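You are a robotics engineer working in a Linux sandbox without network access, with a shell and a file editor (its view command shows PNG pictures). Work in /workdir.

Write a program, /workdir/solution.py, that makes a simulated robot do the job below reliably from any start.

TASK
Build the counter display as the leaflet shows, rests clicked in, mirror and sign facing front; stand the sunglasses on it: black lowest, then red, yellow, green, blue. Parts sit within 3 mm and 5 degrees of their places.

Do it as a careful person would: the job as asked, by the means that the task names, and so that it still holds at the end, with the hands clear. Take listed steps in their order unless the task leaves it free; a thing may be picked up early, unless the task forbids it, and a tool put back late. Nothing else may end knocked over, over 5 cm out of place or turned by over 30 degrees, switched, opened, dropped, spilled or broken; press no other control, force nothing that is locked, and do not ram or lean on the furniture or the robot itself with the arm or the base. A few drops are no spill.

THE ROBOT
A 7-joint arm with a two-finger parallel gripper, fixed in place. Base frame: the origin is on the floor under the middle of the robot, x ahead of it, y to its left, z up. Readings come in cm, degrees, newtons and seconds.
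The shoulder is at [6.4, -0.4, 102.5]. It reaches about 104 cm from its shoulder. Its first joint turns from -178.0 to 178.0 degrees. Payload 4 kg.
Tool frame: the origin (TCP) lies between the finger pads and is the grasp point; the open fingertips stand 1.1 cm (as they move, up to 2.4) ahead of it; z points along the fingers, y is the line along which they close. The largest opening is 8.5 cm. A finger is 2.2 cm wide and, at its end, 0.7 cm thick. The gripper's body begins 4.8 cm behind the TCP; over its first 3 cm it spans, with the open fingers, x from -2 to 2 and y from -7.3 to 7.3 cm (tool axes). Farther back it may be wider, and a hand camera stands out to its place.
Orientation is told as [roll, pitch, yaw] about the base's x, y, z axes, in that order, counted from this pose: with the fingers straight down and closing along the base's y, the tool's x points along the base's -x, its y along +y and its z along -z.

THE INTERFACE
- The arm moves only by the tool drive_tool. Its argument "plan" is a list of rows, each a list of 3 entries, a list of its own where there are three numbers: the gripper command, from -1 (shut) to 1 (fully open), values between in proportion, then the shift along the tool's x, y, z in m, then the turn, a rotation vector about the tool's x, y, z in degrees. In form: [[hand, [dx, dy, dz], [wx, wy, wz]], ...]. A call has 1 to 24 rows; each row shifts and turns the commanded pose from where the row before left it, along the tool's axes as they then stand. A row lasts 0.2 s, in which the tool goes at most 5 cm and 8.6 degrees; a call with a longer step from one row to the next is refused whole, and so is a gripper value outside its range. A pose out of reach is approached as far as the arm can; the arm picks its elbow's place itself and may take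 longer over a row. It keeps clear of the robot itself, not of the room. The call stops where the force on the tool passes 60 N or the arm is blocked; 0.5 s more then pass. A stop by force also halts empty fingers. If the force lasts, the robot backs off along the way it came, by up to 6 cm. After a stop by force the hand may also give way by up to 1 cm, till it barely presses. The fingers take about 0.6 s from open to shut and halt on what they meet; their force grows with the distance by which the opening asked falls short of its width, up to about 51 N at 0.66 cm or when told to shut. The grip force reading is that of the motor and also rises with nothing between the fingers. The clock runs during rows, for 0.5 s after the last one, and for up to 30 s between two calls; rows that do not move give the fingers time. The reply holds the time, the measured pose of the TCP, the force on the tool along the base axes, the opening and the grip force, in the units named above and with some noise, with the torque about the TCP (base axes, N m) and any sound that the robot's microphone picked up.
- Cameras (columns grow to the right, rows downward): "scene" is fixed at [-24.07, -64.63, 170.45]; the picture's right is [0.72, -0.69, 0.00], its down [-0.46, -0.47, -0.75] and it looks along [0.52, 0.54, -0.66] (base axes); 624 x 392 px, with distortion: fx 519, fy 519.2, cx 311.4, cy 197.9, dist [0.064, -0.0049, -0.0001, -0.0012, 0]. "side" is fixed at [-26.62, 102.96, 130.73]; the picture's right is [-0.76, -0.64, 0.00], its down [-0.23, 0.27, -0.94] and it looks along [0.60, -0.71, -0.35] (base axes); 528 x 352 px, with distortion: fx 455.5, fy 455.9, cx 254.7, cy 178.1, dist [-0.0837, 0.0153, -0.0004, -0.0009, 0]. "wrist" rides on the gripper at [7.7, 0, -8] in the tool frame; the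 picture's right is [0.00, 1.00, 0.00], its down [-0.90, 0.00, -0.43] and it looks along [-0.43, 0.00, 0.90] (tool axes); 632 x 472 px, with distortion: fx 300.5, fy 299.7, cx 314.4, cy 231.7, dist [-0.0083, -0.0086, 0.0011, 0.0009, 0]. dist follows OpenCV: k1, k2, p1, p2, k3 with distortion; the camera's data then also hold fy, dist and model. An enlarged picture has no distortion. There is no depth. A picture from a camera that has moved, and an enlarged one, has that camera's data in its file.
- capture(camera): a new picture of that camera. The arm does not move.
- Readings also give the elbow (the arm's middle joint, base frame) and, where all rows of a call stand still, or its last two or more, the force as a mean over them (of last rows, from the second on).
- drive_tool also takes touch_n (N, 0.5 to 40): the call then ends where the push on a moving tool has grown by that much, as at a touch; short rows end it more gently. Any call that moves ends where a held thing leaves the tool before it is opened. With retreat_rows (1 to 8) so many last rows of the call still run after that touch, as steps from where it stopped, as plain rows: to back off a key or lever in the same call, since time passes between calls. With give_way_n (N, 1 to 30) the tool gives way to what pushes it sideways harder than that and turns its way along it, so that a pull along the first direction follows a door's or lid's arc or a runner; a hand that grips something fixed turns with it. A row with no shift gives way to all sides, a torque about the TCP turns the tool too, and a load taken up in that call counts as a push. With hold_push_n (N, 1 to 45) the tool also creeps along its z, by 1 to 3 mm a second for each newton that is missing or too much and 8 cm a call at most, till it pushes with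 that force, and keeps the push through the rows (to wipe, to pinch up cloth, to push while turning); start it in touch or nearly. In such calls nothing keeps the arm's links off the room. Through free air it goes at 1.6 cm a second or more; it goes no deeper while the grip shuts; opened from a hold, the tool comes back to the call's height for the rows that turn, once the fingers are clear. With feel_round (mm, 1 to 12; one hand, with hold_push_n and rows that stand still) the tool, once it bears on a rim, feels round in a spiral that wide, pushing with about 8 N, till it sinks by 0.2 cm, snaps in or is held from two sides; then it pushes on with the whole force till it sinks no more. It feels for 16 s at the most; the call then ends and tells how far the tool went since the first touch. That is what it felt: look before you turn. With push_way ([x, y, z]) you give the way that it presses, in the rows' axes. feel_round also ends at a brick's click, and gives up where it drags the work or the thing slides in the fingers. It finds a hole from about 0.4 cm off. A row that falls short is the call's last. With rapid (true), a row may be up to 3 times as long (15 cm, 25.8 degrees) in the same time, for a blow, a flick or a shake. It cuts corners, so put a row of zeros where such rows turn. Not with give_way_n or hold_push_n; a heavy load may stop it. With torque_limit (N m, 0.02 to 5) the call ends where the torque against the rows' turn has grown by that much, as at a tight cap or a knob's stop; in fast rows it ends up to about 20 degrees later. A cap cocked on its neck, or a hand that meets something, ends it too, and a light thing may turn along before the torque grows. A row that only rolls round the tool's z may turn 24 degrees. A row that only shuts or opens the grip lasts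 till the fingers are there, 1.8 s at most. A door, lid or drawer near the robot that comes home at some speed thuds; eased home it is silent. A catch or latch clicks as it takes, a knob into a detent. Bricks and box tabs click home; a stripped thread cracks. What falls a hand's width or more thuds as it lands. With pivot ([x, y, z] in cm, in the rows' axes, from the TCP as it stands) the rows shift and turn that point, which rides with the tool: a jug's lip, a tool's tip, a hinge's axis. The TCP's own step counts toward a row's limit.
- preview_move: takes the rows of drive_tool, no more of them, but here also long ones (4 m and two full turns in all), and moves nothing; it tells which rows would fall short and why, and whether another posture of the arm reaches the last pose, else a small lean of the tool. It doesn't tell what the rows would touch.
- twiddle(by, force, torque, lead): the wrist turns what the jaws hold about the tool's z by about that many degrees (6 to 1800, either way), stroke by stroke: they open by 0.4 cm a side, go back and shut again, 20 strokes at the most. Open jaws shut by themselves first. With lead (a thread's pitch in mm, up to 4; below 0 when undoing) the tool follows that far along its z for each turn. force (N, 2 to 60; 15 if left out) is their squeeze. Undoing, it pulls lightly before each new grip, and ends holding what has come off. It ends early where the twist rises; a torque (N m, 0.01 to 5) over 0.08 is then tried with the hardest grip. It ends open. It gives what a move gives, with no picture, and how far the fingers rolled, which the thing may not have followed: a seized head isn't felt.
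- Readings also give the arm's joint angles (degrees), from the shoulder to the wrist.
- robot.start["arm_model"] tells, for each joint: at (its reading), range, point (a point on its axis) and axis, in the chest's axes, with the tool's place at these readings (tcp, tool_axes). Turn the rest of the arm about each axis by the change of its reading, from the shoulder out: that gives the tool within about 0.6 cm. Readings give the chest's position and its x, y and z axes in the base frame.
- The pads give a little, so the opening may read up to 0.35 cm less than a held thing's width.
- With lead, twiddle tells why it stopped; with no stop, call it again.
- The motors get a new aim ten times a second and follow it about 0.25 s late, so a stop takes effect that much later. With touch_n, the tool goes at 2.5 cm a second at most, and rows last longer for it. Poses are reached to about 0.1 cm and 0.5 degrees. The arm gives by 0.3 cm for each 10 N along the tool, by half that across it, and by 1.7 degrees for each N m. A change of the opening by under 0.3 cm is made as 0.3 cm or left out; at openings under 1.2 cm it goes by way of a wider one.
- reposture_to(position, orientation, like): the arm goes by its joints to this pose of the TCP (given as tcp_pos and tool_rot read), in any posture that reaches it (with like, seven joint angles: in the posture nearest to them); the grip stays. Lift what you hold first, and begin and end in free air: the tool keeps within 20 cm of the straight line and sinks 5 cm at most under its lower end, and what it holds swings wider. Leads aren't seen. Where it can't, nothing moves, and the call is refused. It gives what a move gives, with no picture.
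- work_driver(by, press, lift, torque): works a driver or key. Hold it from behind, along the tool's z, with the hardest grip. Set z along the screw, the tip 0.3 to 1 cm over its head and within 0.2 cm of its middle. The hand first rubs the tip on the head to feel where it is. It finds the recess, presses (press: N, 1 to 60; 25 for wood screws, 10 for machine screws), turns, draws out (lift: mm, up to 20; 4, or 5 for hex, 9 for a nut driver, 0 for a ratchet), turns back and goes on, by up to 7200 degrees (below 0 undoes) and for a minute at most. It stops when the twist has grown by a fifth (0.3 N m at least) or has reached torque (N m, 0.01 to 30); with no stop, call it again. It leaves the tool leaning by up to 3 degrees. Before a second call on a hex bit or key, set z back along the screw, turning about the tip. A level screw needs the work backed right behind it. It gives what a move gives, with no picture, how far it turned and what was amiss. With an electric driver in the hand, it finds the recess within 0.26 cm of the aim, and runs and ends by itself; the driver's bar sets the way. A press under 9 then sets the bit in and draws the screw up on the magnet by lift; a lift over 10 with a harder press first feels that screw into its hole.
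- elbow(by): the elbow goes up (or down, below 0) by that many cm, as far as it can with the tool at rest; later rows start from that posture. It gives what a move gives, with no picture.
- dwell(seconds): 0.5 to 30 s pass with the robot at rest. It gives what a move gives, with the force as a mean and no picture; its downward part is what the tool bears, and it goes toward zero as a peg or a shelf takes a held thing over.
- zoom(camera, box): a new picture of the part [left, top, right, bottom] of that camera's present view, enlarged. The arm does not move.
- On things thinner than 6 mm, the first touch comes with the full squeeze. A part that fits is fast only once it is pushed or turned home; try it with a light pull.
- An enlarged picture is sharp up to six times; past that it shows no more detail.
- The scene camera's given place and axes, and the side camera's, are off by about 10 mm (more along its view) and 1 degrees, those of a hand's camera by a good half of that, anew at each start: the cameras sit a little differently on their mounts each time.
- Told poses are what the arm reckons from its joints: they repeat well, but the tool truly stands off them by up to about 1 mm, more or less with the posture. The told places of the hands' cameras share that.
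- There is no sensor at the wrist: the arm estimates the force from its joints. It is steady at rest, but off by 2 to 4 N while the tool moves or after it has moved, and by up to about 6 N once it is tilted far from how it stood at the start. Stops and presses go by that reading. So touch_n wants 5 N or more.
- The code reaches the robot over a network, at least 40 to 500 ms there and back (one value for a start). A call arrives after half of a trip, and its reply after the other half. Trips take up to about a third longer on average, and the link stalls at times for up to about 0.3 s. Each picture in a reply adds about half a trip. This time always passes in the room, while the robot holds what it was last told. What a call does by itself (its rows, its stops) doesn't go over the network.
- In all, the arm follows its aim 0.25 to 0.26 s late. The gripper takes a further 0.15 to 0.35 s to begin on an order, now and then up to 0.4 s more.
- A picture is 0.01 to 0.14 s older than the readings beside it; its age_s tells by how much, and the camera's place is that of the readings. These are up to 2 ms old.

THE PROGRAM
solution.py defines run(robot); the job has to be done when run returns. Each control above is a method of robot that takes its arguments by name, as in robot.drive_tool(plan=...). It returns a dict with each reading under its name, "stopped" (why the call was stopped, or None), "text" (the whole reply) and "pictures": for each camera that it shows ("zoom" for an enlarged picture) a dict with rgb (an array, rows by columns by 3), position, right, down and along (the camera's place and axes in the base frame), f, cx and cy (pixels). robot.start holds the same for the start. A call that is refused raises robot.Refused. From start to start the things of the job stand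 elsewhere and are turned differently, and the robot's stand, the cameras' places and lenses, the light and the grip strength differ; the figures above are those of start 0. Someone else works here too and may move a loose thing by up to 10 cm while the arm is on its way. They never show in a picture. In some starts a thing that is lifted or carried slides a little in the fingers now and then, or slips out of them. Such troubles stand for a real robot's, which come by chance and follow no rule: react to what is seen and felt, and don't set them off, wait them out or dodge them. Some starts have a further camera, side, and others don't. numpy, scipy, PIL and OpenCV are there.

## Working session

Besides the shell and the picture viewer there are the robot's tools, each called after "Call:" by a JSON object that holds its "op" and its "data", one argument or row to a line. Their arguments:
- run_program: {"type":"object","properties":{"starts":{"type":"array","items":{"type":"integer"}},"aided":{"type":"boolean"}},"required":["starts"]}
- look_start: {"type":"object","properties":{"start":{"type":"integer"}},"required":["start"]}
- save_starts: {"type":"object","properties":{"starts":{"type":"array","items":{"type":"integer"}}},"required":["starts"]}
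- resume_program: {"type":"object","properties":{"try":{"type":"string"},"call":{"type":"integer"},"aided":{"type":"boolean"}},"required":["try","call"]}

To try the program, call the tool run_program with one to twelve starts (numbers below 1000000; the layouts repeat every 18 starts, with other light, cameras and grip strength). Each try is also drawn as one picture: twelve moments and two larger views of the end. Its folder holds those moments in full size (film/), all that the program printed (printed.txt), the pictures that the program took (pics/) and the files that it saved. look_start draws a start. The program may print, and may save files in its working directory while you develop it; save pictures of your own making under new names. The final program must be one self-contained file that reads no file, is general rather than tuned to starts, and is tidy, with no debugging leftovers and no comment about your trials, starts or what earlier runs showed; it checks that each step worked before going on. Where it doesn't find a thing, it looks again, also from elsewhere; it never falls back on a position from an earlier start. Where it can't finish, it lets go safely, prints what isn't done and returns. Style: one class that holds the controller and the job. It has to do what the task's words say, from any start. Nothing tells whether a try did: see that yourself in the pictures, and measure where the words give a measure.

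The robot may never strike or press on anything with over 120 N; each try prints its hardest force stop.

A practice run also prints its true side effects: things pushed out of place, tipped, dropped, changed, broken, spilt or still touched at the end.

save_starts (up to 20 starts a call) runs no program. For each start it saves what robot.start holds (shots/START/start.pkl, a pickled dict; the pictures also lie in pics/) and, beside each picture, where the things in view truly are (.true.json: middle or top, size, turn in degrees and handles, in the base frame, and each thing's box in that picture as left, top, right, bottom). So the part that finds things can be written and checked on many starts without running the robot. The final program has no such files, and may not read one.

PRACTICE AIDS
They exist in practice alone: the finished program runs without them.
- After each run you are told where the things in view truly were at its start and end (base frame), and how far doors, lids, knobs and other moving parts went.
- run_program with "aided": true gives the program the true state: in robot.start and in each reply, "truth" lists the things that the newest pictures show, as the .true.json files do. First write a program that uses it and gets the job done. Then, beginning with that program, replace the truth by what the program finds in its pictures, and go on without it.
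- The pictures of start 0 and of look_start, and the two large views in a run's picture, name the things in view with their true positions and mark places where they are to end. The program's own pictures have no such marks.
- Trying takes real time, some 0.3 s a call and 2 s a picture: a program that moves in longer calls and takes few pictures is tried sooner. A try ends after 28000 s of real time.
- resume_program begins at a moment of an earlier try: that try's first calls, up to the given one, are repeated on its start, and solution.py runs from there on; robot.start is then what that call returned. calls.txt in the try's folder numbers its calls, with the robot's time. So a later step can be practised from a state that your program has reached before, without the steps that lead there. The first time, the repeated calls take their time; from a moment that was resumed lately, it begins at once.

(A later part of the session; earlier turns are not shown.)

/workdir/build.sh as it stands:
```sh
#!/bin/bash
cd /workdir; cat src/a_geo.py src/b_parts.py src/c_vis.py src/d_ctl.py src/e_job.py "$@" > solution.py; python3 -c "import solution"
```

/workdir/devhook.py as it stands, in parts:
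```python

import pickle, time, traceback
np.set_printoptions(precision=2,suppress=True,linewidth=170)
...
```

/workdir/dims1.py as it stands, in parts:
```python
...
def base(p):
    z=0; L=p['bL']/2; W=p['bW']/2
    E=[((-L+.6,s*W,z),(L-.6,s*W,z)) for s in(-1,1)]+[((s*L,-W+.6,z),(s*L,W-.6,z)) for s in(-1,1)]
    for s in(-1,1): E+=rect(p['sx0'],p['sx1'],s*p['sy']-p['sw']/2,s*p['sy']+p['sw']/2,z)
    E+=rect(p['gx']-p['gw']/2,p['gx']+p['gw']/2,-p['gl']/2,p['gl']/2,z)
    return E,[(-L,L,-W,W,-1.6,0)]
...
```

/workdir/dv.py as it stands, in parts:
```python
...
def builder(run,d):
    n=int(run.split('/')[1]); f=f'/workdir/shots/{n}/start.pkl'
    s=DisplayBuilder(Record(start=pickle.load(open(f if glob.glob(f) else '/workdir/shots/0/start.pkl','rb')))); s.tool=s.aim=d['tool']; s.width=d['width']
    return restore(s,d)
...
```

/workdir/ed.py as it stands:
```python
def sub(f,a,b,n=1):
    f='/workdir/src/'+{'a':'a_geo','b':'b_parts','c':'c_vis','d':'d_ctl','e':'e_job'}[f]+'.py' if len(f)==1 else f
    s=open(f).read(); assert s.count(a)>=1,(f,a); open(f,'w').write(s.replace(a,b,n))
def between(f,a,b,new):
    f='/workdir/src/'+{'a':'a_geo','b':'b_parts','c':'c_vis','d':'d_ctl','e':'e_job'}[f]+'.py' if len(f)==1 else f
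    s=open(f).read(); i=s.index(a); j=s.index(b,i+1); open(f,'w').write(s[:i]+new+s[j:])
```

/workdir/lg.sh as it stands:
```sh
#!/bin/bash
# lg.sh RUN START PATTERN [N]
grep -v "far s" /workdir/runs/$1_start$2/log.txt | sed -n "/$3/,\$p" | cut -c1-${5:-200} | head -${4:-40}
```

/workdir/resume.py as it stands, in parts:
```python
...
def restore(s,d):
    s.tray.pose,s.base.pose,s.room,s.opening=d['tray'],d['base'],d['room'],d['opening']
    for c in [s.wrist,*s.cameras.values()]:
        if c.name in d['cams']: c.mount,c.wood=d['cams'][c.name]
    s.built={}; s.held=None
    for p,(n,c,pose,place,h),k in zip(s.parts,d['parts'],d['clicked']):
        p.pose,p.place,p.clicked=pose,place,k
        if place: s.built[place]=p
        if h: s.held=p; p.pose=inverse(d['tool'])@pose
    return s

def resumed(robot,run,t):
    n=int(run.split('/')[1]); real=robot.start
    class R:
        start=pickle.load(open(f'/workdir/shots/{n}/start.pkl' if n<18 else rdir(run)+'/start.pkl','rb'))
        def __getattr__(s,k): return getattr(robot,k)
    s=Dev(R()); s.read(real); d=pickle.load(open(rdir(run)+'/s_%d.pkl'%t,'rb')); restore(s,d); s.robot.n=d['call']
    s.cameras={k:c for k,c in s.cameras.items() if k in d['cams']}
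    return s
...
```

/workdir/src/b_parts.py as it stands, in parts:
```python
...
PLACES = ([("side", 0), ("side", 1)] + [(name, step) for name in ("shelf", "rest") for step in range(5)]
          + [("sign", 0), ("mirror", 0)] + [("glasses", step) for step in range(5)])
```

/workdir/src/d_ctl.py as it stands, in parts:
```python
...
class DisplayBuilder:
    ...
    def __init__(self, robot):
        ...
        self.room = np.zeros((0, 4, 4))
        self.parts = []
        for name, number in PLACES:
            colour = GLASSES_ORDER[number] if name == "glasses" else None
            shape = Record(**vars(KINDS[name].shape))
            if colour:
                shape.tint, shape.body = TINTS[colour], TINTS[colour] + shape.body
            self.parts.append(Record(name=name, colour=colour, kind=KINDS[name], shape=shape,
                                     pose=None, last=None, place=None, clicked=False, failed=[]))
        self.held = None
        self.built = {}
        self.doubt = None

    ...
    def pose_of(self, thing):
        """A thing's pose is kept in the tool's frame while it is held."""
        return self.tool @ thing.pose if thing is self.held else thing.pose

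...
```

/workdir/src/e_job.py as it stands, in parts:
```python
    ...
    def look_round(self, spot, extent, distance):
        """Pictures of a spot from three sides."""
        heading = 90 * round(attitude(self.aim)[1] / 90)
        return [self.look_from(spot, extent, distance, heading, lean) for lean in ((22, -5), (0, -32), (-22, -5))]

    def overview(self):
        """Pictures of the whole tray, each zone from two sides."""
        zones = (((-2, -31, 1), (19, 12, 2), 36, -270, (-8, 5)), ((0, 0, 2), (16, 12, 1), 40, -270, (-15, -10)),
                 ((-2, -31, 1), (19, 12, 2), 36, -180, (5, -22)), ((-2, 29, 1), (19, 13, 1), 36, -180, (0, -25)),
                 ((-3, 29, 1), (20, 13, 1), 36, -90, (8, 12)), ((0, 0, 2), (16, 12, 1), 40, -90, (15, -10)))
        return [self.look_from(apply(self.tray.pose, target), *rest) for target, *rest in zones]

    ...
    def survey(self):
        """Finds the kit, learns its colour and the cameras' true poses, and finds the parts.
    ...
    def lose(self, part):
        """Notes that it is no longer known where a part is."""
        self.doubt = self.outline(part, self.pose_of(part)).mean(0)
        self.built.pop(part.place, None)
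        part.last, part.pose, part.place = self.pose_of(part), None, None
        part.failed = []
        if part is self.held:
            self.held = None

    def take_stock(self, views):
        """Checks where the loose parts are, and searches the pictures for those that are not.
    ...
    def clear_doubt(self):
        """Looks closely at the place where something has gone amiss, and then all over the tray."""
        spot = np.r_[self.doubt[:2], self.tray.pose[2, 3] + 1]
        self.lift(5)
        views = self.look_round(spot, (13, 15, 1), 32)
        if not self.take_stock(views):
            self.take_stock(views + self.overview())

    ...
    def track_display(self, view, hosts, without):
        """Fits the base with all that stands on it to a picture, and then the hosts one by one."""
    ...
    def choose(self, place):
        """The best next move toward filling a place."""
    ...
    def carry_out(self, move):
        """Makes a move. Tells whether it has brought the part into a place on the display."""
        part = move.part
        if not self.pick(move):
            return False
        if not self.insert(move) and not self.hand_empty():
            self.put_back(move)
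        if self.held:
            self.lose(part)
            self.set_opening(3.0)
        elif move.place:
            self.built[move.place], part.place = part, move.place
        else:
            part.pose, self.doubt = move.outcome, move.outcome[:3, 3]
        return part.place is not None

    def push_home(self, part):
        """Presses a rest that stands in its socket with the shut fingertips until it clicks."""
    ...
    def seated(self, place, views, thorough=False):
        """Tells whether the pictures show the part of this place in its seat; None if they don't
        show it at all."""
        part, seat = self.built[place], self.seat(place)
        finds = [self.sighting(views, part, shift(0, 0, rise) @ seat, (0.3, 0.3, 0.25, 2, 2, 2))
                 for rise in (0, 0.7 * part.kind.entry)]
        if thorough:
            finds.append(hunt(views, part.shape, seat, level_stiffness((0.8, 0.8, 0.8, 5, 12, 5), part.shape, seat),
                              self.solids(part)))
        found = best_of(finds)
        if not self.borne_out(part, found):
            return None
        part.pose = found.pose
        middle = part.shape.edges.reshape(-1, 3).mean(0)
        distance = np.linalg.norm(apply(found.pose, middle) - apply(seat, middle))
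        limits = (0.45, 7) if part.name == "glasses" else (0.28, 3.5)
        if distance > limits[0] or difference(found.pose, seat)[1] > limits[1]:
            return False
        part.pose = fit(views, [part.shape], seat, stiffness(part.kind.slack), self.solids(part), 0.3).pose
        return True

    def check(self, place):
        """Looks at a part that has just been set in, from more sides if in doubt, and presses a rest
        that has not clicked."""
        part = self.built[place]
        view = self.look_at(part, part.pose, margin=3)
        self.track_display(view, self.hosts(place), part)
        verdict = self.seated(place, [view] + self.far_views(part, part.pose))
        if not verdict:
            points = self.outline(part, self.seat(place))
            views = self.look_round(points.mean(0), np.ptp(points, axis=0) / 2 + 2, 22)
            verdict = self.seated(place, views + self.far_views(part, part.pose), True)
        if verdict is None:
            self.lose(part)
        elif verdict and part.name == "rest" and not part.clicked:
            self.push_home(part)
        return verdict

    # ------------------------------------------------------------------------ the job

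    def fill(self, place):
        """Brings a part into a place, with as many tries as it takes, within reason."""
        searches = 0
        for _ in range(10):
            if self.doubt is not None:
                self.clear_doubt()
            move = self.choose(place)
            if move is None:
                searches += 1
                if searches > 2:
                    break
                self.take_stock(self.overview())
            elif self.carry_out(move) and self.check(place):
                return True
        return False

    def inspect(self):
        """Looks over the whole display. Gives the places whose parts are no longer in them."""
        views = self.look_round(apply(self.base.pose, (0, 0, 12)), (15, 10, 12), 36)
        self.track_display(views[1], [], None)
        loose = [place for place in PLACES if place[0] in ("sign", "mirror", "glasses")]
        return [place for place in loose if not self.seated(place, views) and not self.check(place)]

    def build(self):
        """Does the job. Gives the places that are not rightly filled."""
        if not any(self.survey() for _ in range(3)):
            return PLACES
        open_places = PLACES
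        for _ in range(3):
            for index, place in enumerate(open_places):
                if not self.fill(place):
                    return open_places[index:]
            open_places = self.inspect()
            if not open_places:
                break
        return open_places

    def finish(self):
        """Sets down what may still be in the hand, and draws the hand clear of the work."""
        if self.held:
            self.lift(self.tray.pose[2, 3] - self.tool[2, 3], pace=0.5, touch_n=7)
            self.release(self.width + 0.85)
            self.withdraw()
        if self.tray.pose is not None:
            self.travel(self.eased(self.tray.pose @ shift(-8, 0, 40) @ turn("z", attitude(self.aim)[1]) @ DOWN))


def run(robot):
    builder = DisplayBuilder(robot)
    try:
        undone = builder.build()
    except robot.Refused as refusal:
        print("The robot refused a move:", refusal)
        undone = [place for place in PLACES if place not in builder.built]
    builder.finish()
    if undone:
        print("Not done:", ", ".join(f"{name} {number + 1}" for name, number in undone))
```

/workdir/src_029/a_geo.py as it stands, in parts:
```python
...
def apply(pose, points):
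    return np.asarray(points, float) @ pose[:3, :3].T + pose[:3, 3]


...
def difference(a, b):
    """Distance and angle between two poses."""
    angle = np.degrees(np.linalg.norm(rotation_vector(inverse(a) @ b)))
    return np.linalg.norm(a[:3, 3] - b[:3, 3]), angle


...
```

```bash
cd /workdir && ./lg.sh 030 2 "v1 " 70 190; cat > e1.py <<'E'
@guarded
def run(robot):
    s=resumed(robot,'029/3',717)
    p=[p for p in s.parts if p.colour=='yellow'][0]
    s.opening=3.0
    s.lose(p)
    print(s.fill(('glasses',2)))
    s.finish()
E
sed -i 's/^import pickle, time, traceback/import pickle, time, traceback, warnings\nwarnings.simplefilter("ignore")/' devhook.py
./build.sh devhook.py resume.py e1.py; rm -f log.txt moves.txt
```

```text
   v1 t515 c310 q [-44  46   2  48 -13  91  46] w 2.09
   v2 t518 c312 q [-67  22 -11 112 -41  36  88] w 2.09
   v3 t521 c314 q [ 5 26 30 94  8 50 17] w 2.09
  stock not rest False 0.00/0.00 0 [-0.00 0.00 0.00 | 0.0 0.0 0.0] 
  stock not rest False 0.05/0.03 11 [0.02 0.08 -0.00 | -0.1 0.0 0.0] 
  stock not rest False 0.05/0.03 127 [0.08 -0.13 0.02 | -2.6 0.7 0.3] 
  stock not rest False 0.04/0.03 149 [0.10 -0.13 0.01 | 0.9 0.4 -0.0] 
  stock not rest False 0.06/0.04 179 [-0.03 -0.14 -0.04 | -0.1 -1.6 -0.9] 
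STOCK True 3 v3
  stock rest  [7.95 -35.38 1.90 | -180.0 -53.6 99.4] 
MOVE t521 c314 rest 4 from [7.95 -35.38 1.90 | -180.0 -53.6 99.4] grip 2.8 [0.38 0.   0.7 ] dir [-0.97  0.    0.26] cam [-0. -0. -1.] tilts 0 0 cost 46.3 stage [-1.63 29.00 0.98 | -0.0 -90.0
   v4 t534 c317 q [ -7  45  22  87   4  40 -61] w 4.36
   seen rest True 0.77/0.75 260 [0.07 -0.06 0.02 | 0.2 0.2 -0.2] 
   v5 t539 c320 q [ -9  50  22  86   3  34 -60] w 4.36
   seen rest True 0.77/0.73 277 [0.02 -0.00 -0.02 | -0.1 0.3 0.0] 
   picked True w 2.81 F [ 2.7 -2.2 -0.6]
   v6 t549 c325 q [ 27  53 -10  70   0  70 -34] w 2.81
   held True 0.60/0.40 0.67/0.57 208 [0.12 0.03 -0.13 | -0.0 -0.4 -0.2] slid [0.12 0.03 -0.13 | -0.0 -0.4 -0.2] 
   v7 t552 c329 q [ 27  54 -10  71   0  68 -34] w 2.81
   held True 0.69/0.61 0.68/0.60 251 [-0.01 0.01 -0.02 | -0.0 -0.1 -0.1] slid [-0.02 0.01 -0.00 | -0.0 -0.0 -0.1] 
   lowered left 0.18 F [-0.2 -1.3  1. ] lat [-0.03 -0.03]
   v8 t565 c339 q [  2  15 -20 109 -20  46  -9] w 3.67
   v9 t568 c341 q [  79   16   10  120   44   42 -103] w 3.67
   v10 t571 c343 q [ 57  48   2  51  15  97 -54] w 3.67
STOCK True 3 v10
MOVE t571 c343 rest 4 from [-1.67 29.03 0.96 | -141.3 -89.9 141.6] grip 2.8 [0.53 0.   1.98] dir [-0.71  0.   -0.71] cam [-1.  0.  1.] tilts 0 0 cost 18.8 stage [-15.00 -38.00 0.90 | 0.0 0.0
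   v11 t580 c346 q [ 61  42  -7 126 101  46  18] w 4.36
   seen rest True 0.78/0.63 236 [0.03 0.06 0.05 | 0.1 0.1 -0.0] 
   v12 t586 c350 q [ 57  48  -6 123 110  45  14] w 4.36
   seen rest True 0.58/0.34 235 [0.03 -0.01 0.01 | 0.0 -0.1 -0.0] 
   picked True w 2.81 F [ 1.5 -0.5 -0.4]
   v13 t606 c357 q [ -26   64   18   61   11   93 -143] w 2.81
   held True 0.65/0.57 0.60/0.47 225 [-0.03 0.11 0.05 | 0.4 0.1 -0.3] slid [-0.46 0.11 0.26 | 0.5 5.7 -0.3] 
   v14 t609 c361 q [ -26   65   18   61   10   91 -144] w 2.81
   held True 0.65/0.54 0.64/0.47 287 [-0.00 -0.01 0.04 | 0.0 -0.1 0.1] slid [-0.43 -0.00 0.29 | -0.1 5.7 -0.0] 
   lowered left 0.02 F [-0.5  0.1  0.1] lat [-0.07  0.02]
   v15 t625 c372 q [ -51   29    9   77  -13   78 -118] w 3.67
   v16 t627 c374 q [-87  15  -3 112 -39  56 -73] w 3.67
   v17 t630 c376 q [ -19    8   11  115   22   44 -164] w 3.67
STOCK True 3 v17
MOVE t630 c376 rest 4 from [-15.05 -38.03 0.89 | 0.0 -0.0 0.4] grip 1.2 [-0.72  0.    0.85] dir [ 0.  0. -1.] cam [ 1. -0.  0.] tilts 0 0 cost 0.0 
   v18 t639 c379 q [-72  38 -31 100  24  49  30] w 2.75
   seen rest True 0.73/0.52 229 [0.08 -0.01 0.00 | -0.0 0.2 -0.6] 
   picked True w 1.21 F [ 1.6 -1.4 -1.3]
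   v19 t653 c386 q [-16  38 -36  75  22  74 -19] w 1.21
   disp True 0.77 813 [0.01 0.02 -0.01 | 0.0 0.0 -0.1] TRUE[-0.23 -0.07 -0.21] y-90 t0
   held True 0.41/0.21 0.61/0.50 114 [0.09 0.03 0.17 | -0.0 -1.7 0.1] slid [0.09 0.03 0.17 | -0.0 -1.7 0.1] 
   v20 t656 c390 q [-17  41 -36  74  23  75 -20] w 1.21
   disp True 0.73 691 [-0.02 0.01 -0.02 | 0.0 0.0 0.0] TRUE[-0.2  -0.08 -0.18] y-90 t0
   held True 0.64/0.60 0.65/0.62 135 [0.00 -0.00 0.00 | -0.2 0.0 -0.0] slid [0.01 -0.00 0.02 | -0.3 0.2 -0.0] 
   lowered left 0.19 F [0.1 0.5 1.6] lat [0.03 0.07]
   ! t668.7 [59.16, 2.63, 93.4] [-8.2, -1.6, 36.8] w 1.21 ['heard: snap']
   press True F [-9.4  0.1 37.6] dz -0.24
   v21 t678 c408 q [-16  39 -36  69  21  80 -18] w 2.09
   disp True 0.69 777 [0.06 0.03 0.01 | 0.0 0.0 -0.0] TRUE[-0.16 -0.01 -0.18] y-90 t0
   seated True 0.62/0.54 290 [0.00 0.02 0.05 | 0.0 -0.1 0.0] 
```

Call:
{"op": "resume_program", "data": {
  "try": "029_start3",
  "call": 478,
  "aided": true
}}

```text
start 3: the program ran to its end; ended at 884 s after 94 calls; force stops 0; side effects: none; picture: runs/031_start3/film.png
truly, at the start (base frame, cm): stepped side middle [60.1, 31.2, 84.3], turned -90.0 degrees; stepped side middle [60.1, 3.8, 84.3], turned -90.0 degrees; display shelf middle [44.8, 45.5, 75.6], turned -90.0 degrees; black display sunglasses middle [63.1, -7.7, 77.3], turned -90.0 degrees; display shelf middle [50.8, 45.5, 75.6], turned -90.0 degrees; red display sunglasses middle [45.1, -7.7, 77.3], turned -90.0 degrees; display shelf middle [56.8, 45.5, 75.6], turned -90.0 degrees; yellow display sunglasses middle [69.1, -7.7, 77.3], turned -90.0 degrees; display shelf middle [62.8, 45.5, 75.6], turned -90.0 degrees; green display sunglasses middle [51.1,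 -7.7, 77.3], turned -90.0 degrees; display shelf middle [68.8, 45.5, 75.6], turned -90.0 degrees; blue display sunglasses middle [57.1, -7.7, 77.3], turned -90.0 degrees; display mirror middle [74.8, -11.0, 80.5], turned -90.0 degrees; name sign middle [74.8, 45.5, 76.7], turned -90.0 degrees; nose rest middle [45.3, -20.5, 77.6], turned -90.0 degrees; nose rest middle [51.3, -20.5, 77.6], turned -90.0 degrees
truly, at the end (base frame, cm): stepped side middle [61.2, 25.7, 84.7], turned -90.0 degrees; stepped side middle [61.2, 9.3, 84.7], turned -90.0 degrees; display shelf middle [60.2, 17.6, 84.4], turned -90.0 degrees; black display sunglasses middle [50.1, 17.5, 81.4], turned -90.0 degrees; display shelf middle [50.6, 17.5, 78.8], turned -90.0 degrees; red display sunglasses middle [55.0, 17.5, 84.2], turned -90.0 degrees; display shelf middle [55.4, 17.6, 81.6], turned -90.0 degrees; yellow display sunglasses middle [59.7, 17.6, 87.0], turned -89.0 degrees; display shelf middle [65.0, 17.5, 87.2], turned -90.0 degrees; green display sunglasses middle [51.2, -7.7, 77.3], turned -90.0 degrees; display shelf middle [69.8, 17.5, 90.0], turned -90.0 degrees; blue display sunglasses middle [57.2, -7.7, 77.3], turned -90.0 degrees; display mirror middle [73.2, 17.6, 95.8], turned -90.0 degrees; name sign middle [47.1, 17.5, 77.1], turned -90.0 degrees; nose rest middle [50.5, 17.5, 80.8], turned -90.0 degrees; nose rest middle [55.3, 17.6, 83.6], turned -90.0 degrees
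True
notes [] real 202
```

```bash
cd /workdir && ./lg.sh 031 3 "v1 " 80 170
```

```text
   v1 t735 c474 q [-22  49   4  45 -25  91 -66] w 3.0
   v2 t737 c476 q [ 10  15  21 117 -31  19 -55] w 3.0
   v3 t742 c479 q [  27   40   20   72   11   65 -104] w 3.0
  stock not glasses False 0.05/0.01 45 [0.11 0.01 -0.00 | 0.1 0.3 -0.4] 
  stock not glasses False 0.12/0.04 758 [0.29 0.23 -0.01 | 0.8 -0.6 -1.7] 
  stock not glasses False 0.07/0.03 711 [0.28 0.01 0.04 | -1.8 -3.7 -3.0] 
STOCK True 3 v3
  stock glasses yellow [9.25 -25.35 1.26 | 174.0 -82.1 -178.6] TRUE[-0.01  0.03 -0.19] y-95 t100
MOVE t742 c479 glasses 2 from [9.25 -25.35 1.26 | 174.0 -82.1 -178.6] grip 4.82396046264615 [-0.39  3.6   2.41] dir [-1.    0.   -0.01] cam [-0. -1.  0.] tilts 2 0 cost 3
   v4 t748 c481 q [ -1  45   7  82  -8  43 -84] w 6.48
   seen glasses True 0.62/0.50 728 [-0.08 -0.10 -0.01 | -0.2 2.1 0.4] TRUE[-0.03  0.11 -0.21] y-95 t100
   v5 t753 c484 q [ -1  52   7  79  -9  42 -84] w 6.48
   seen glasses True 0.57/0.48 659 [-0.04 0.06 -0.04 | 0.1 1.2 0.2] TRUE[-0.07  0.06 -0.22] y-95 t100
   picked True w 4.88 F [-1.4  0.1  0.1]
   v6 t760 c488 q [-13  70   6  24  -6  86 -75] w 4.88
   held True 0.53/0.47 0.55/0.52 656 [0.02 -0.05 -0.05 | -0.6 0.0 0.8] slid [-0.06 -0.09 -0.03 | -0.9 -0.7 0.5] TRUE[-0.09 -0.   -0.26] y-91 t93
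   v7 t762 c492 q [-13  71   6  26  -6  84 -74] w 4.88
   held True 0.52/0.47 0.51/0.47 722 [-0.02 -0.01 -0.02 | -0.2 0.5 0.2] slid [-0.11 -0.00 -0.00 | -0.4 -0.7 -0.5] TRUE[-0.13 -0.02 -0.24] y-90 t93
   lowered left 0.08 F [-2.1 -1.4  4.8] lat [-0.    0.01]
   v8 t777 c504 q [-20  55   2  30 -12  88 -70] w 5.76
   v9 t780 c506 q [-20  28   2  97 -27  28 -48] w 5.76
   v10 t782 c508 q [ 10  58  27  34  -1  84 -85] w 5.76
STOCK True 3 v10
MOVE t782 c508 glasses 2 from [17.21 -37.31 2.67 | 1.3 -87.4 -0.0] grip 1.3 [ 0.28 -4.2   3.75] dir [ 0.  0. -1.] cam [0. 1. 0.] tilts 2 0 cost 23.1 stage [-15.30 -25.20 
   ! t792.5 [67.72, -24.28, 81.51] [-2.7, 0.4, 3.8] w 4.75 ['out of reach, approached as far as the arm can: row 1']
   v11 t792 c512 q [ -78   91  -71  110   -9  -31 -176] w 4.75
   seen glasses True 0.65/0.31 482 [0.05 -0.13 -0.16 | -0.6 -1.0 -0.1] TRUE[-0.23  0.16 -0.23] y-89 t89
   v12 t796 c514 q [ -73  101  -79  101  -18  -31 -158] w 4.75
   seen glasses True 0.60/0.31 506 [0.02 -0.03 0.04 | 0.0 -0.2 -0.0] TRUE[-0.2   0.19 -0.24] y-89 t89
   picked True w 1.24 F [-2.1  1.2  2.7]
   v13 t815 c521 q [-28  33 -18 105  14  48  93] w 1.24
   held True 0.59/0.33 0.62/0.35 660 [0.13 0.09 0.03 | 0.5 -0.8 -0.9] slid [-0.01 0.40 -0.04 | 2.8 1.5 -0.5] TRUE[-0.3   0.24 -0.12] y-90 t8
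   v14 t818 c525 q [-27  35 -17 105  16  46  92] w 1.24
   held True 0.59/0.31 0.61/0.30 721 [0.01 0.06 0.03 | 0.4 -0.1 -0.1] slid [0.01 0.25 -0.07 | 2.0 0.0 0.1] TRUE[-0.36  0.16 -0.08] y-90 t8
   ! t833.6 [45.86, -12.01, 80.5] [-2.6, 0.6, 2.2] w 1.24 ['stopped in row 4: it sank and bears again, or is held from two sides; the c']
   lowered left 0.29 F [-1.  -0.3  1.9] lat [ 0.22 -0.08]
   v15 t841 c537 q [-61  30 -28  91  -8  71 127] w 2.21
   v16 t844 c539 q [-112   14  -53  132  -37   41  175] w 2.21
   v17 t847 c541 q [-12  14 -32 108  33  66  56] w 2.21
STOCK True 3 v17
MOVE t847 c541 glasses 2 from [-15.34 -24.90 0.50 | 3.8 5.5 2.2] grip 1.3 [ 0.25 -3.6   3.75] dir [ 0.  0. -1.] cam [-0. -1.  0.] tilts 2 3 cost 0.0 
   v18 t856 c544 q [-16  31   4 104  -6  50 -65] w 2.88
   seen glasses True 0.66/0.39 472 [0.06 -0.08 -0.01 | 0.0 -0.4 -0.1] TRUE[-0.33  0.16 -0.11] y-88 t8
   picked True w 1.27 F [-1.6  0.4 -0.9]
   v19 t868 c551 q [  17   36    4   76   -2   65 -103] w 1.27
   disp True 0.66 1834 [-0.02 0.00 0.05 | 0.0 0.0 0.1] TRUE[-0.01  0.07 -0.07] y-90 t0
   held True 0.59/0.44 0.60/0.47 523 [0.17 0.01 -0.01 | 0.0 0.7 -2.0] slid [0.18 0.11 -0.06 | 0.7 0.7 -2.1] TRUE[-0.25  0.2  -0.07] y-92 t2
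   v20 t871 c555 q [  17   36    3   79   -1   61 -102] w 1.27
   disp True 0.64 1444 [-0.01 -0.01 -0.01 | 0.0 0.0 0.0] TRUE[ 0.    0.07 -0.07] y-90 t0
   held True 0.58/0.39 0.59/0.41 561 [-0.04 0.00 -0.02 | -0.2 0.1 -0.1] slid [-0.03 0.12 -0.06 | 0.6 -0.0 -0.1] TRUE[-0.3   0.12 -0.08] y-90 t3
   lowered left 0.14 F [-0.9 -2.3  1.4] lat [0.   0.03]
   v21 t880 c562 q [  17   34    4   77   -2   65 -101] w 2.95
   disp True 0.65 1888 [0.04 0.01 -0.01 | 0.0 0.0 -0.0] TRUE[-0.03  0.14 -0.06] y-90 t0
   seated True 0.63/0.46 715 [0.08 0.03 0.01 | -0.1 2.0 0.2] TRUE[-0.33  0.1  -0.02] y-89 t4
```

View /workdir/runs/031_start3/film.png

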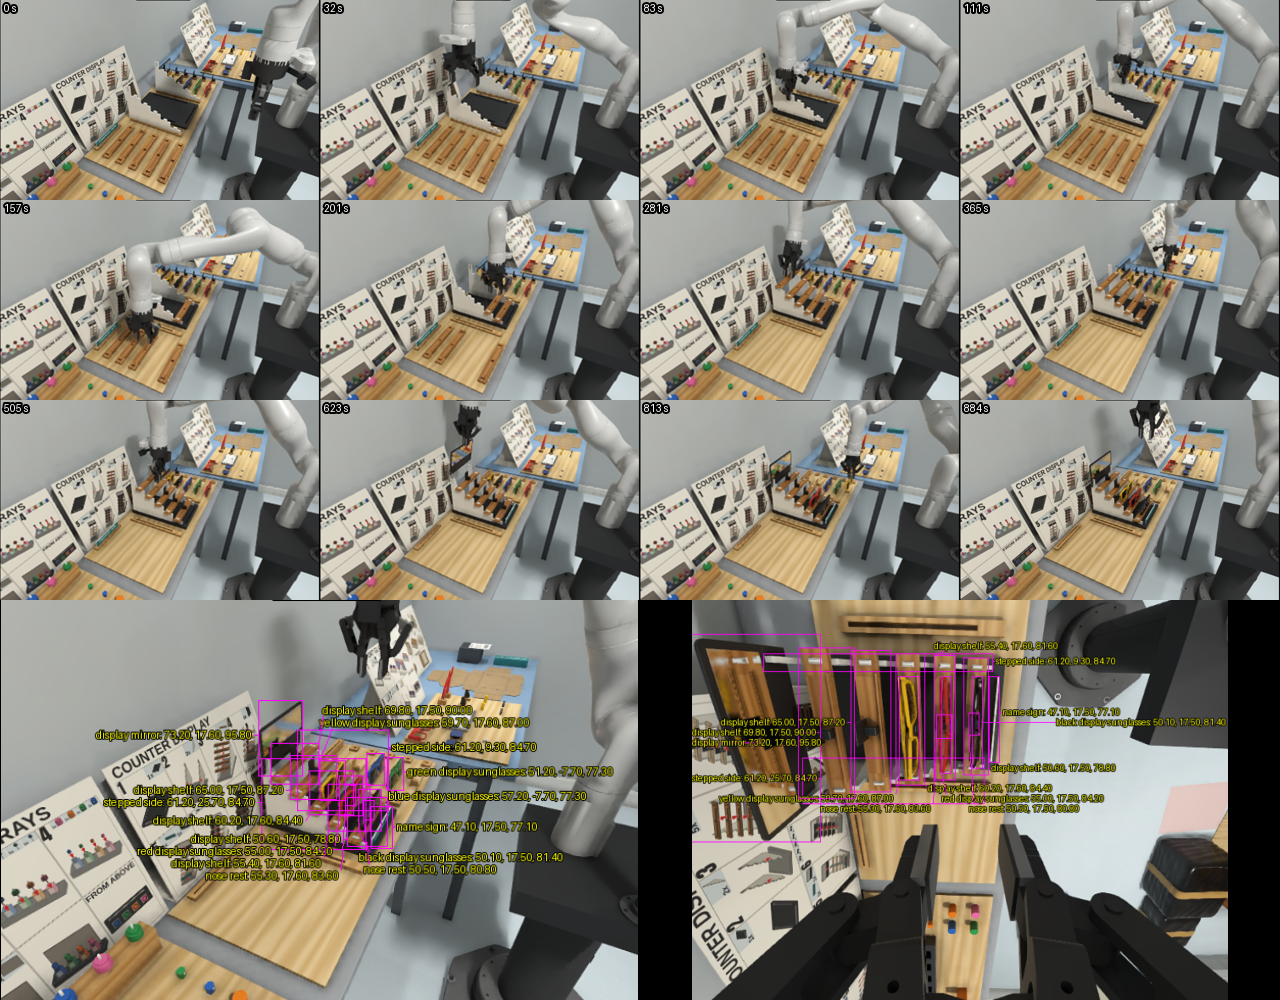

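```bash
cd /workdir && for n in 1 5 8 13 3; do echo "== $n"; sed -n '/MOVE t[0-9]* c[0-9]* glasses 0/,$p' runs/029_start$n/log.txt | grep -E "seated|MOVE" | cut -c1-125 | sed 's/ from .*//' | head -12; done
```

```text
== 1
MOVE t737 c460 glasses 0
   seated True 0.59/0.42 833 [0.02 -0.12 0.05 | -0.1 2.5 -0.8] TRUE[-0.27  0.07 -0.02] y-91 t4
MOVE t768 c483 glasses 1
   seated True 0.63/0.47 838 [0.03 -0.01 0.06 | 0.3 1.7 0.1] TRUE[-0.22  0.04 -0.02] y-90 t2
MOVE t799 c507 glasses 2
   seated True 0.65/0.49 838 [0.16 0.02 0.04 | 0.0 0.3 0.1] TRUE[-0.24  0.14 -0.04] y-90 t1
MOVE t832 c532 glasses 3
   seated True 0.66/0.52 831 [-0.03 0.04 0.02 | 0.3 3.0 -0.2] TRUE[-0.25  0.07  0.  ] y-90 t4
MOVE t862 c554 glasses 4
   seated True 0.57/0.37 768 [-0.07 0.03 0.04 | -0.5 -0.8 -0.8] TRUE[-0.3   0.11 -0.01] y-90 t0
   seated True 0.72/0.68 243 [-0.17 -0.03 -0.02 | -0.4 0.2 -0.2] TRUE[-0.15  0.11 -0.03] y-91 t0
   seated True 0.76/0.74 352 [-0.22 0.04 0.05 | -0.1 0.1 -0.0] TRUE[ 0.03  0.1  -0.04] y-91 t0
== 5
MOVE t559 c410 glasses 0
   seated True 0.62/0.44 691 [0.00 -0.05 0.01 | 0.3 2.6 0.1] TRUE[-0.33 -0.04 -0.06] y-90 t4
MOVE t587 c432 glasses 1
   seated True 0.65/0.50 712 [-0.01 -0.04 0.06 | 0.2 2.8 0.1] TRUE[-0.34 -0.05 -0.04] y-90 t4
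MOVE t616 c457 glasses 2
   seated True 0.64/0.48 743 [-0.02 -0.04 0.02 | -0.1 2.5 -0.5] TRUE[-0.32 -0.03  0.  ] y-90 t4
MOVE t648 c483 glasses 3
   seated True 0.63/0.50 797 [0.05 0.00 0.01 | -0.1 1.8 -0.1] TRUE[-0.27 -0.05  0.04] y-90 t3
MOVE t676 c506 glasses 4
   seated True 0.59/0.43 839 [-0.01 0.02 0.07 | -0.4 2.5 1.1] TRUE[-0.26 -0.1  -0.04] y-89 t4
   seated True 0.77/0.75 251 [-0.18 -0.01 -0.01 | 0.1 -0.1 -0.2] TRUE[-0.17 -0.08 -0.06] y-90 t0
   seated True 0.79/0.77 367 [-0.28 0.05 0.03 | 0.1 0.0 -0.2] TRUE[-0.12 -0.12 -0.05] y-90 t0
== 8
MOVE t615 c452 glasses 0
   seated True 0.57/0.43 824 [0.11 -0.12 0.03 | -0.2 0.8 -0.9] TRUE[-0.23  0.06 -0.02] y-91 t1
MOVE t647 c475 glasses 1
   seated True 0.63/0.48 808 [0.16 -0.01 0.03 | -0.1 0.5 -0.0] TRUE[-0.28  0.02 -0.04] y-90 t2
MOVE t673 c497 glasses 2
   seated True 0.64/0.53 808 [0.16 0.35 0.03 | 0.3 0.3 -1.4] TRUE[-0.28  0.03 -0.03] y-91 t1
MOVE t701 c519 glasses 3
   seated True 0.61/0.52 751 [0.04 0.02 0.01 | 0.4 2.2 -0.2] TRUE[-0.32  0.06 -0.02] y-90 t4
MOVE t730 c543 glasses 4
   seated True 0.59/0.52 606 [-0.03 0.11 0.02 | -0.0 3.5 -0.9] TRUE[-0.25  0.03 -0.01] y-90 t5
   seated True 0.74/0.71 256 [-0.17 0.01 0.17 | 0.1 0.2 -0.0] TRUE[-0.02  0.01  0.01] y-90 t0
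   seated True 0.76/0.71 362 [-0.17 0.03 0.06 | 0.1 0.2 0.0] TRUE[0.02 0.02 0.01] y-90 t0
== 13
MOVE t850 c497 glasses 0
   seated True 0.62/0.46 683 [0.07 -0.11 0.03 | -0.3 1.6 -0.9] TRUE[-0.36  0.01 -0.05] y-90 t2
MOVE t883 c518 glasses 1
   seated True 0.65/0.52 707 [0.09 -0.09 0.05 | -0.0 1.5 -0.4] TRUE[-0.32 -0.11 -0.03] y-89 t2
MOVE t914 c539 glasses 2
   seated True 0.65/0.45 867 [0.07 -0.04 0.02 | -0.1 1.7 0.5] TRUE[-0.33 -0.11 -0.03] y-88 t2
MOVE t952 c564 glasses 3
   seated True 0.63/0.48 760 [0.07 -0.04 0.02 | -0.1 1.9 -0.2] TRUE[-0.32 -0.05 -0.04] y-89 t2
MOVE t985 c585 glasses 4
   seated True 0.57/0.43 831 [0.04 0.02 0.07 | -0.2 2.2 0.7] TRUE[-0.34 -0.03 -0.04] y-88 t3
   seated True 0.74/0.73 276 [-0.19 -0.03 0.10 | 0.2 0.2 0.0] TRUE[-0.04 -0.08 -0.06] y-89 t0
   seated True 0.77/0.73 331 [-0.23 0.02 -0.05 | 0.1 0.2 -0.1] TRUE[-0.06 -0.12 -0.05] y-89 t0
== 3
MOVE t654 c423 glasses 0
   seated True 0.60/0.41 707 [0.04 -0.08 0.02 | -0.4 2.3 -0.8] TRUE[-0.29  0.11  0.  ] y-90 t3
MOVE t686 c447 glasses 1
   seated True 0.64/0.44 693 [0.05 -0.02 0.06 | -0.2 2.0 -0.7] TRUE[-0.23  0.03  0.  ] y-90 t2
MOVE t717 c471 glasses 2
NO MOVE ('glasses', 2)
NO MOVE ('glasses', 2)
NO MOVE ('glasses', 2)
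```

```bash
cd /workdir && cat > /tmp/e.py <<'E'
from ed import *
sub('e','''        limits = (0.45, 7) if part.name == "glasses" else (0.28, 3.5)
        if distance > limits[0] or difference(found.pose, seat)[1] > limits[1]:
''','''        if distance > 0.28 or difference(found.pose, seat)[1] > 4.5:
''')
sub('e','''        if verdict is None:
            self.lose(part)
        elif verdict and part.name == "rest" and not part.clicked:
            self.push_home(part)
        return verdict
''','''        if verdict is None:
            self.lose(part)
        elif verdict and part.name == "rest" and not part.clicked:
            self.push_home(part)
        part.sits = bool(verdict)
        return part.sits
''')
sub('d','last=None, place=None, clicked=False,','place=None, sits=False, clicked=False,')
sub('e','part.last, part.pose, part.place = self.pose_of(part), None, None\n        part.failed = []','part.pose, part.place, part.failed = None, None, []')
between('e','    def fill(self','    def finish','''    def fill(self, place):
        """Brings a part into a place, with as many tries as it takes, within reason."""
        searches = 0
        for _ in range(12):
            if self.doubt is not None:
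                self.clear_doubt()
            move = self.choose(place)
            if move is None:
                searches += 1
                if searches > 2:
                    break
                self.take_stock(self.overview())
            elif self.carry_out(move) and self.check(place):
                break

    def inspect(self):
        """Looks over the parts that only stand on the display: they may have been knocked since."""
        views = self.look_round(apply(self.base.pose, (0, 0, 12)), (15, 10, 12), 36)
        self.track_display(views[1], [], None)
        for place in PLACES:
            if place[0] in ("sign", "mirror", "glasses") and not self.seated(place, views):
                self.check(place)

    def open_places(self):
        return [place for place in PLACES if place not in self.built or not self.built[place].sits]

    def build(self):
        """Does the job, as far as it can be done."""
        if not any(self.survey() for _ in range(3)):
            return
        for _ in range(3):
            for place in self.open_places():
                self.fill(place)
                if place not in self.built:
                    return
            self.inspect()
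            if not self.open_places():
                return

''')
between('e','    try:\n        undone','    if undone','''    try:
        builder.build()
    except robot.Refused as refusal:
        print("The robot refused a move:", refusal)
    builder.finish()
    undone = builder.open_places()
''')
sub('e','''            self.built[move.place], part.place = part, move.place
''','''            self.built[move.place], part.place, part.sits = part, move.place, False
''')
sub('resume.py','if place: s.built[place]=p','if place: s.built[place]=p; p.sits=True')
E
python3 /tmp/e.py; ./build.sh devhook.py; rm -f log.txt moves.txt; tail -32 src/e_job.py
```

```text
        """Does the job, as far as it can be done."""
        if not any(self.survey() for _ in range(3)):
            return
        for _ in range(3):
            for place in self.open_places():
                self.fill(place)
                if place not in self.built:
                    return
            self.inspect()
            if not self.open_places():
                return

    def finish(self):
        """Sets down what may still be in the hand, and draws the hand clear of the work."""
        if self.held:
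            self.lift(self.tray.pose[2, 3] - self.tool[2, 3], pace=0.5, touch_n=7)
            self.release(self.width + 0.85)
            self.withdraw()
        if self.tray.pose is not None:
            self.travel(self.eased(self.tray.pose @ shift(-8, 0, 40) @ turn("z", attitude(self.aim)[1]) @ DOWN))


def run(robot):
    builder = DisplayBuilder(robot)
    try:
        builder.build()
    except robot.Refused as refusal:
        print("The robot refused a move:", refusal)
    builder.finish()
    undone = builder.open_places()
    if undone:
        print("Not done:", ", ".join(f"{name} {number + 1}" for name, number in undone))
```

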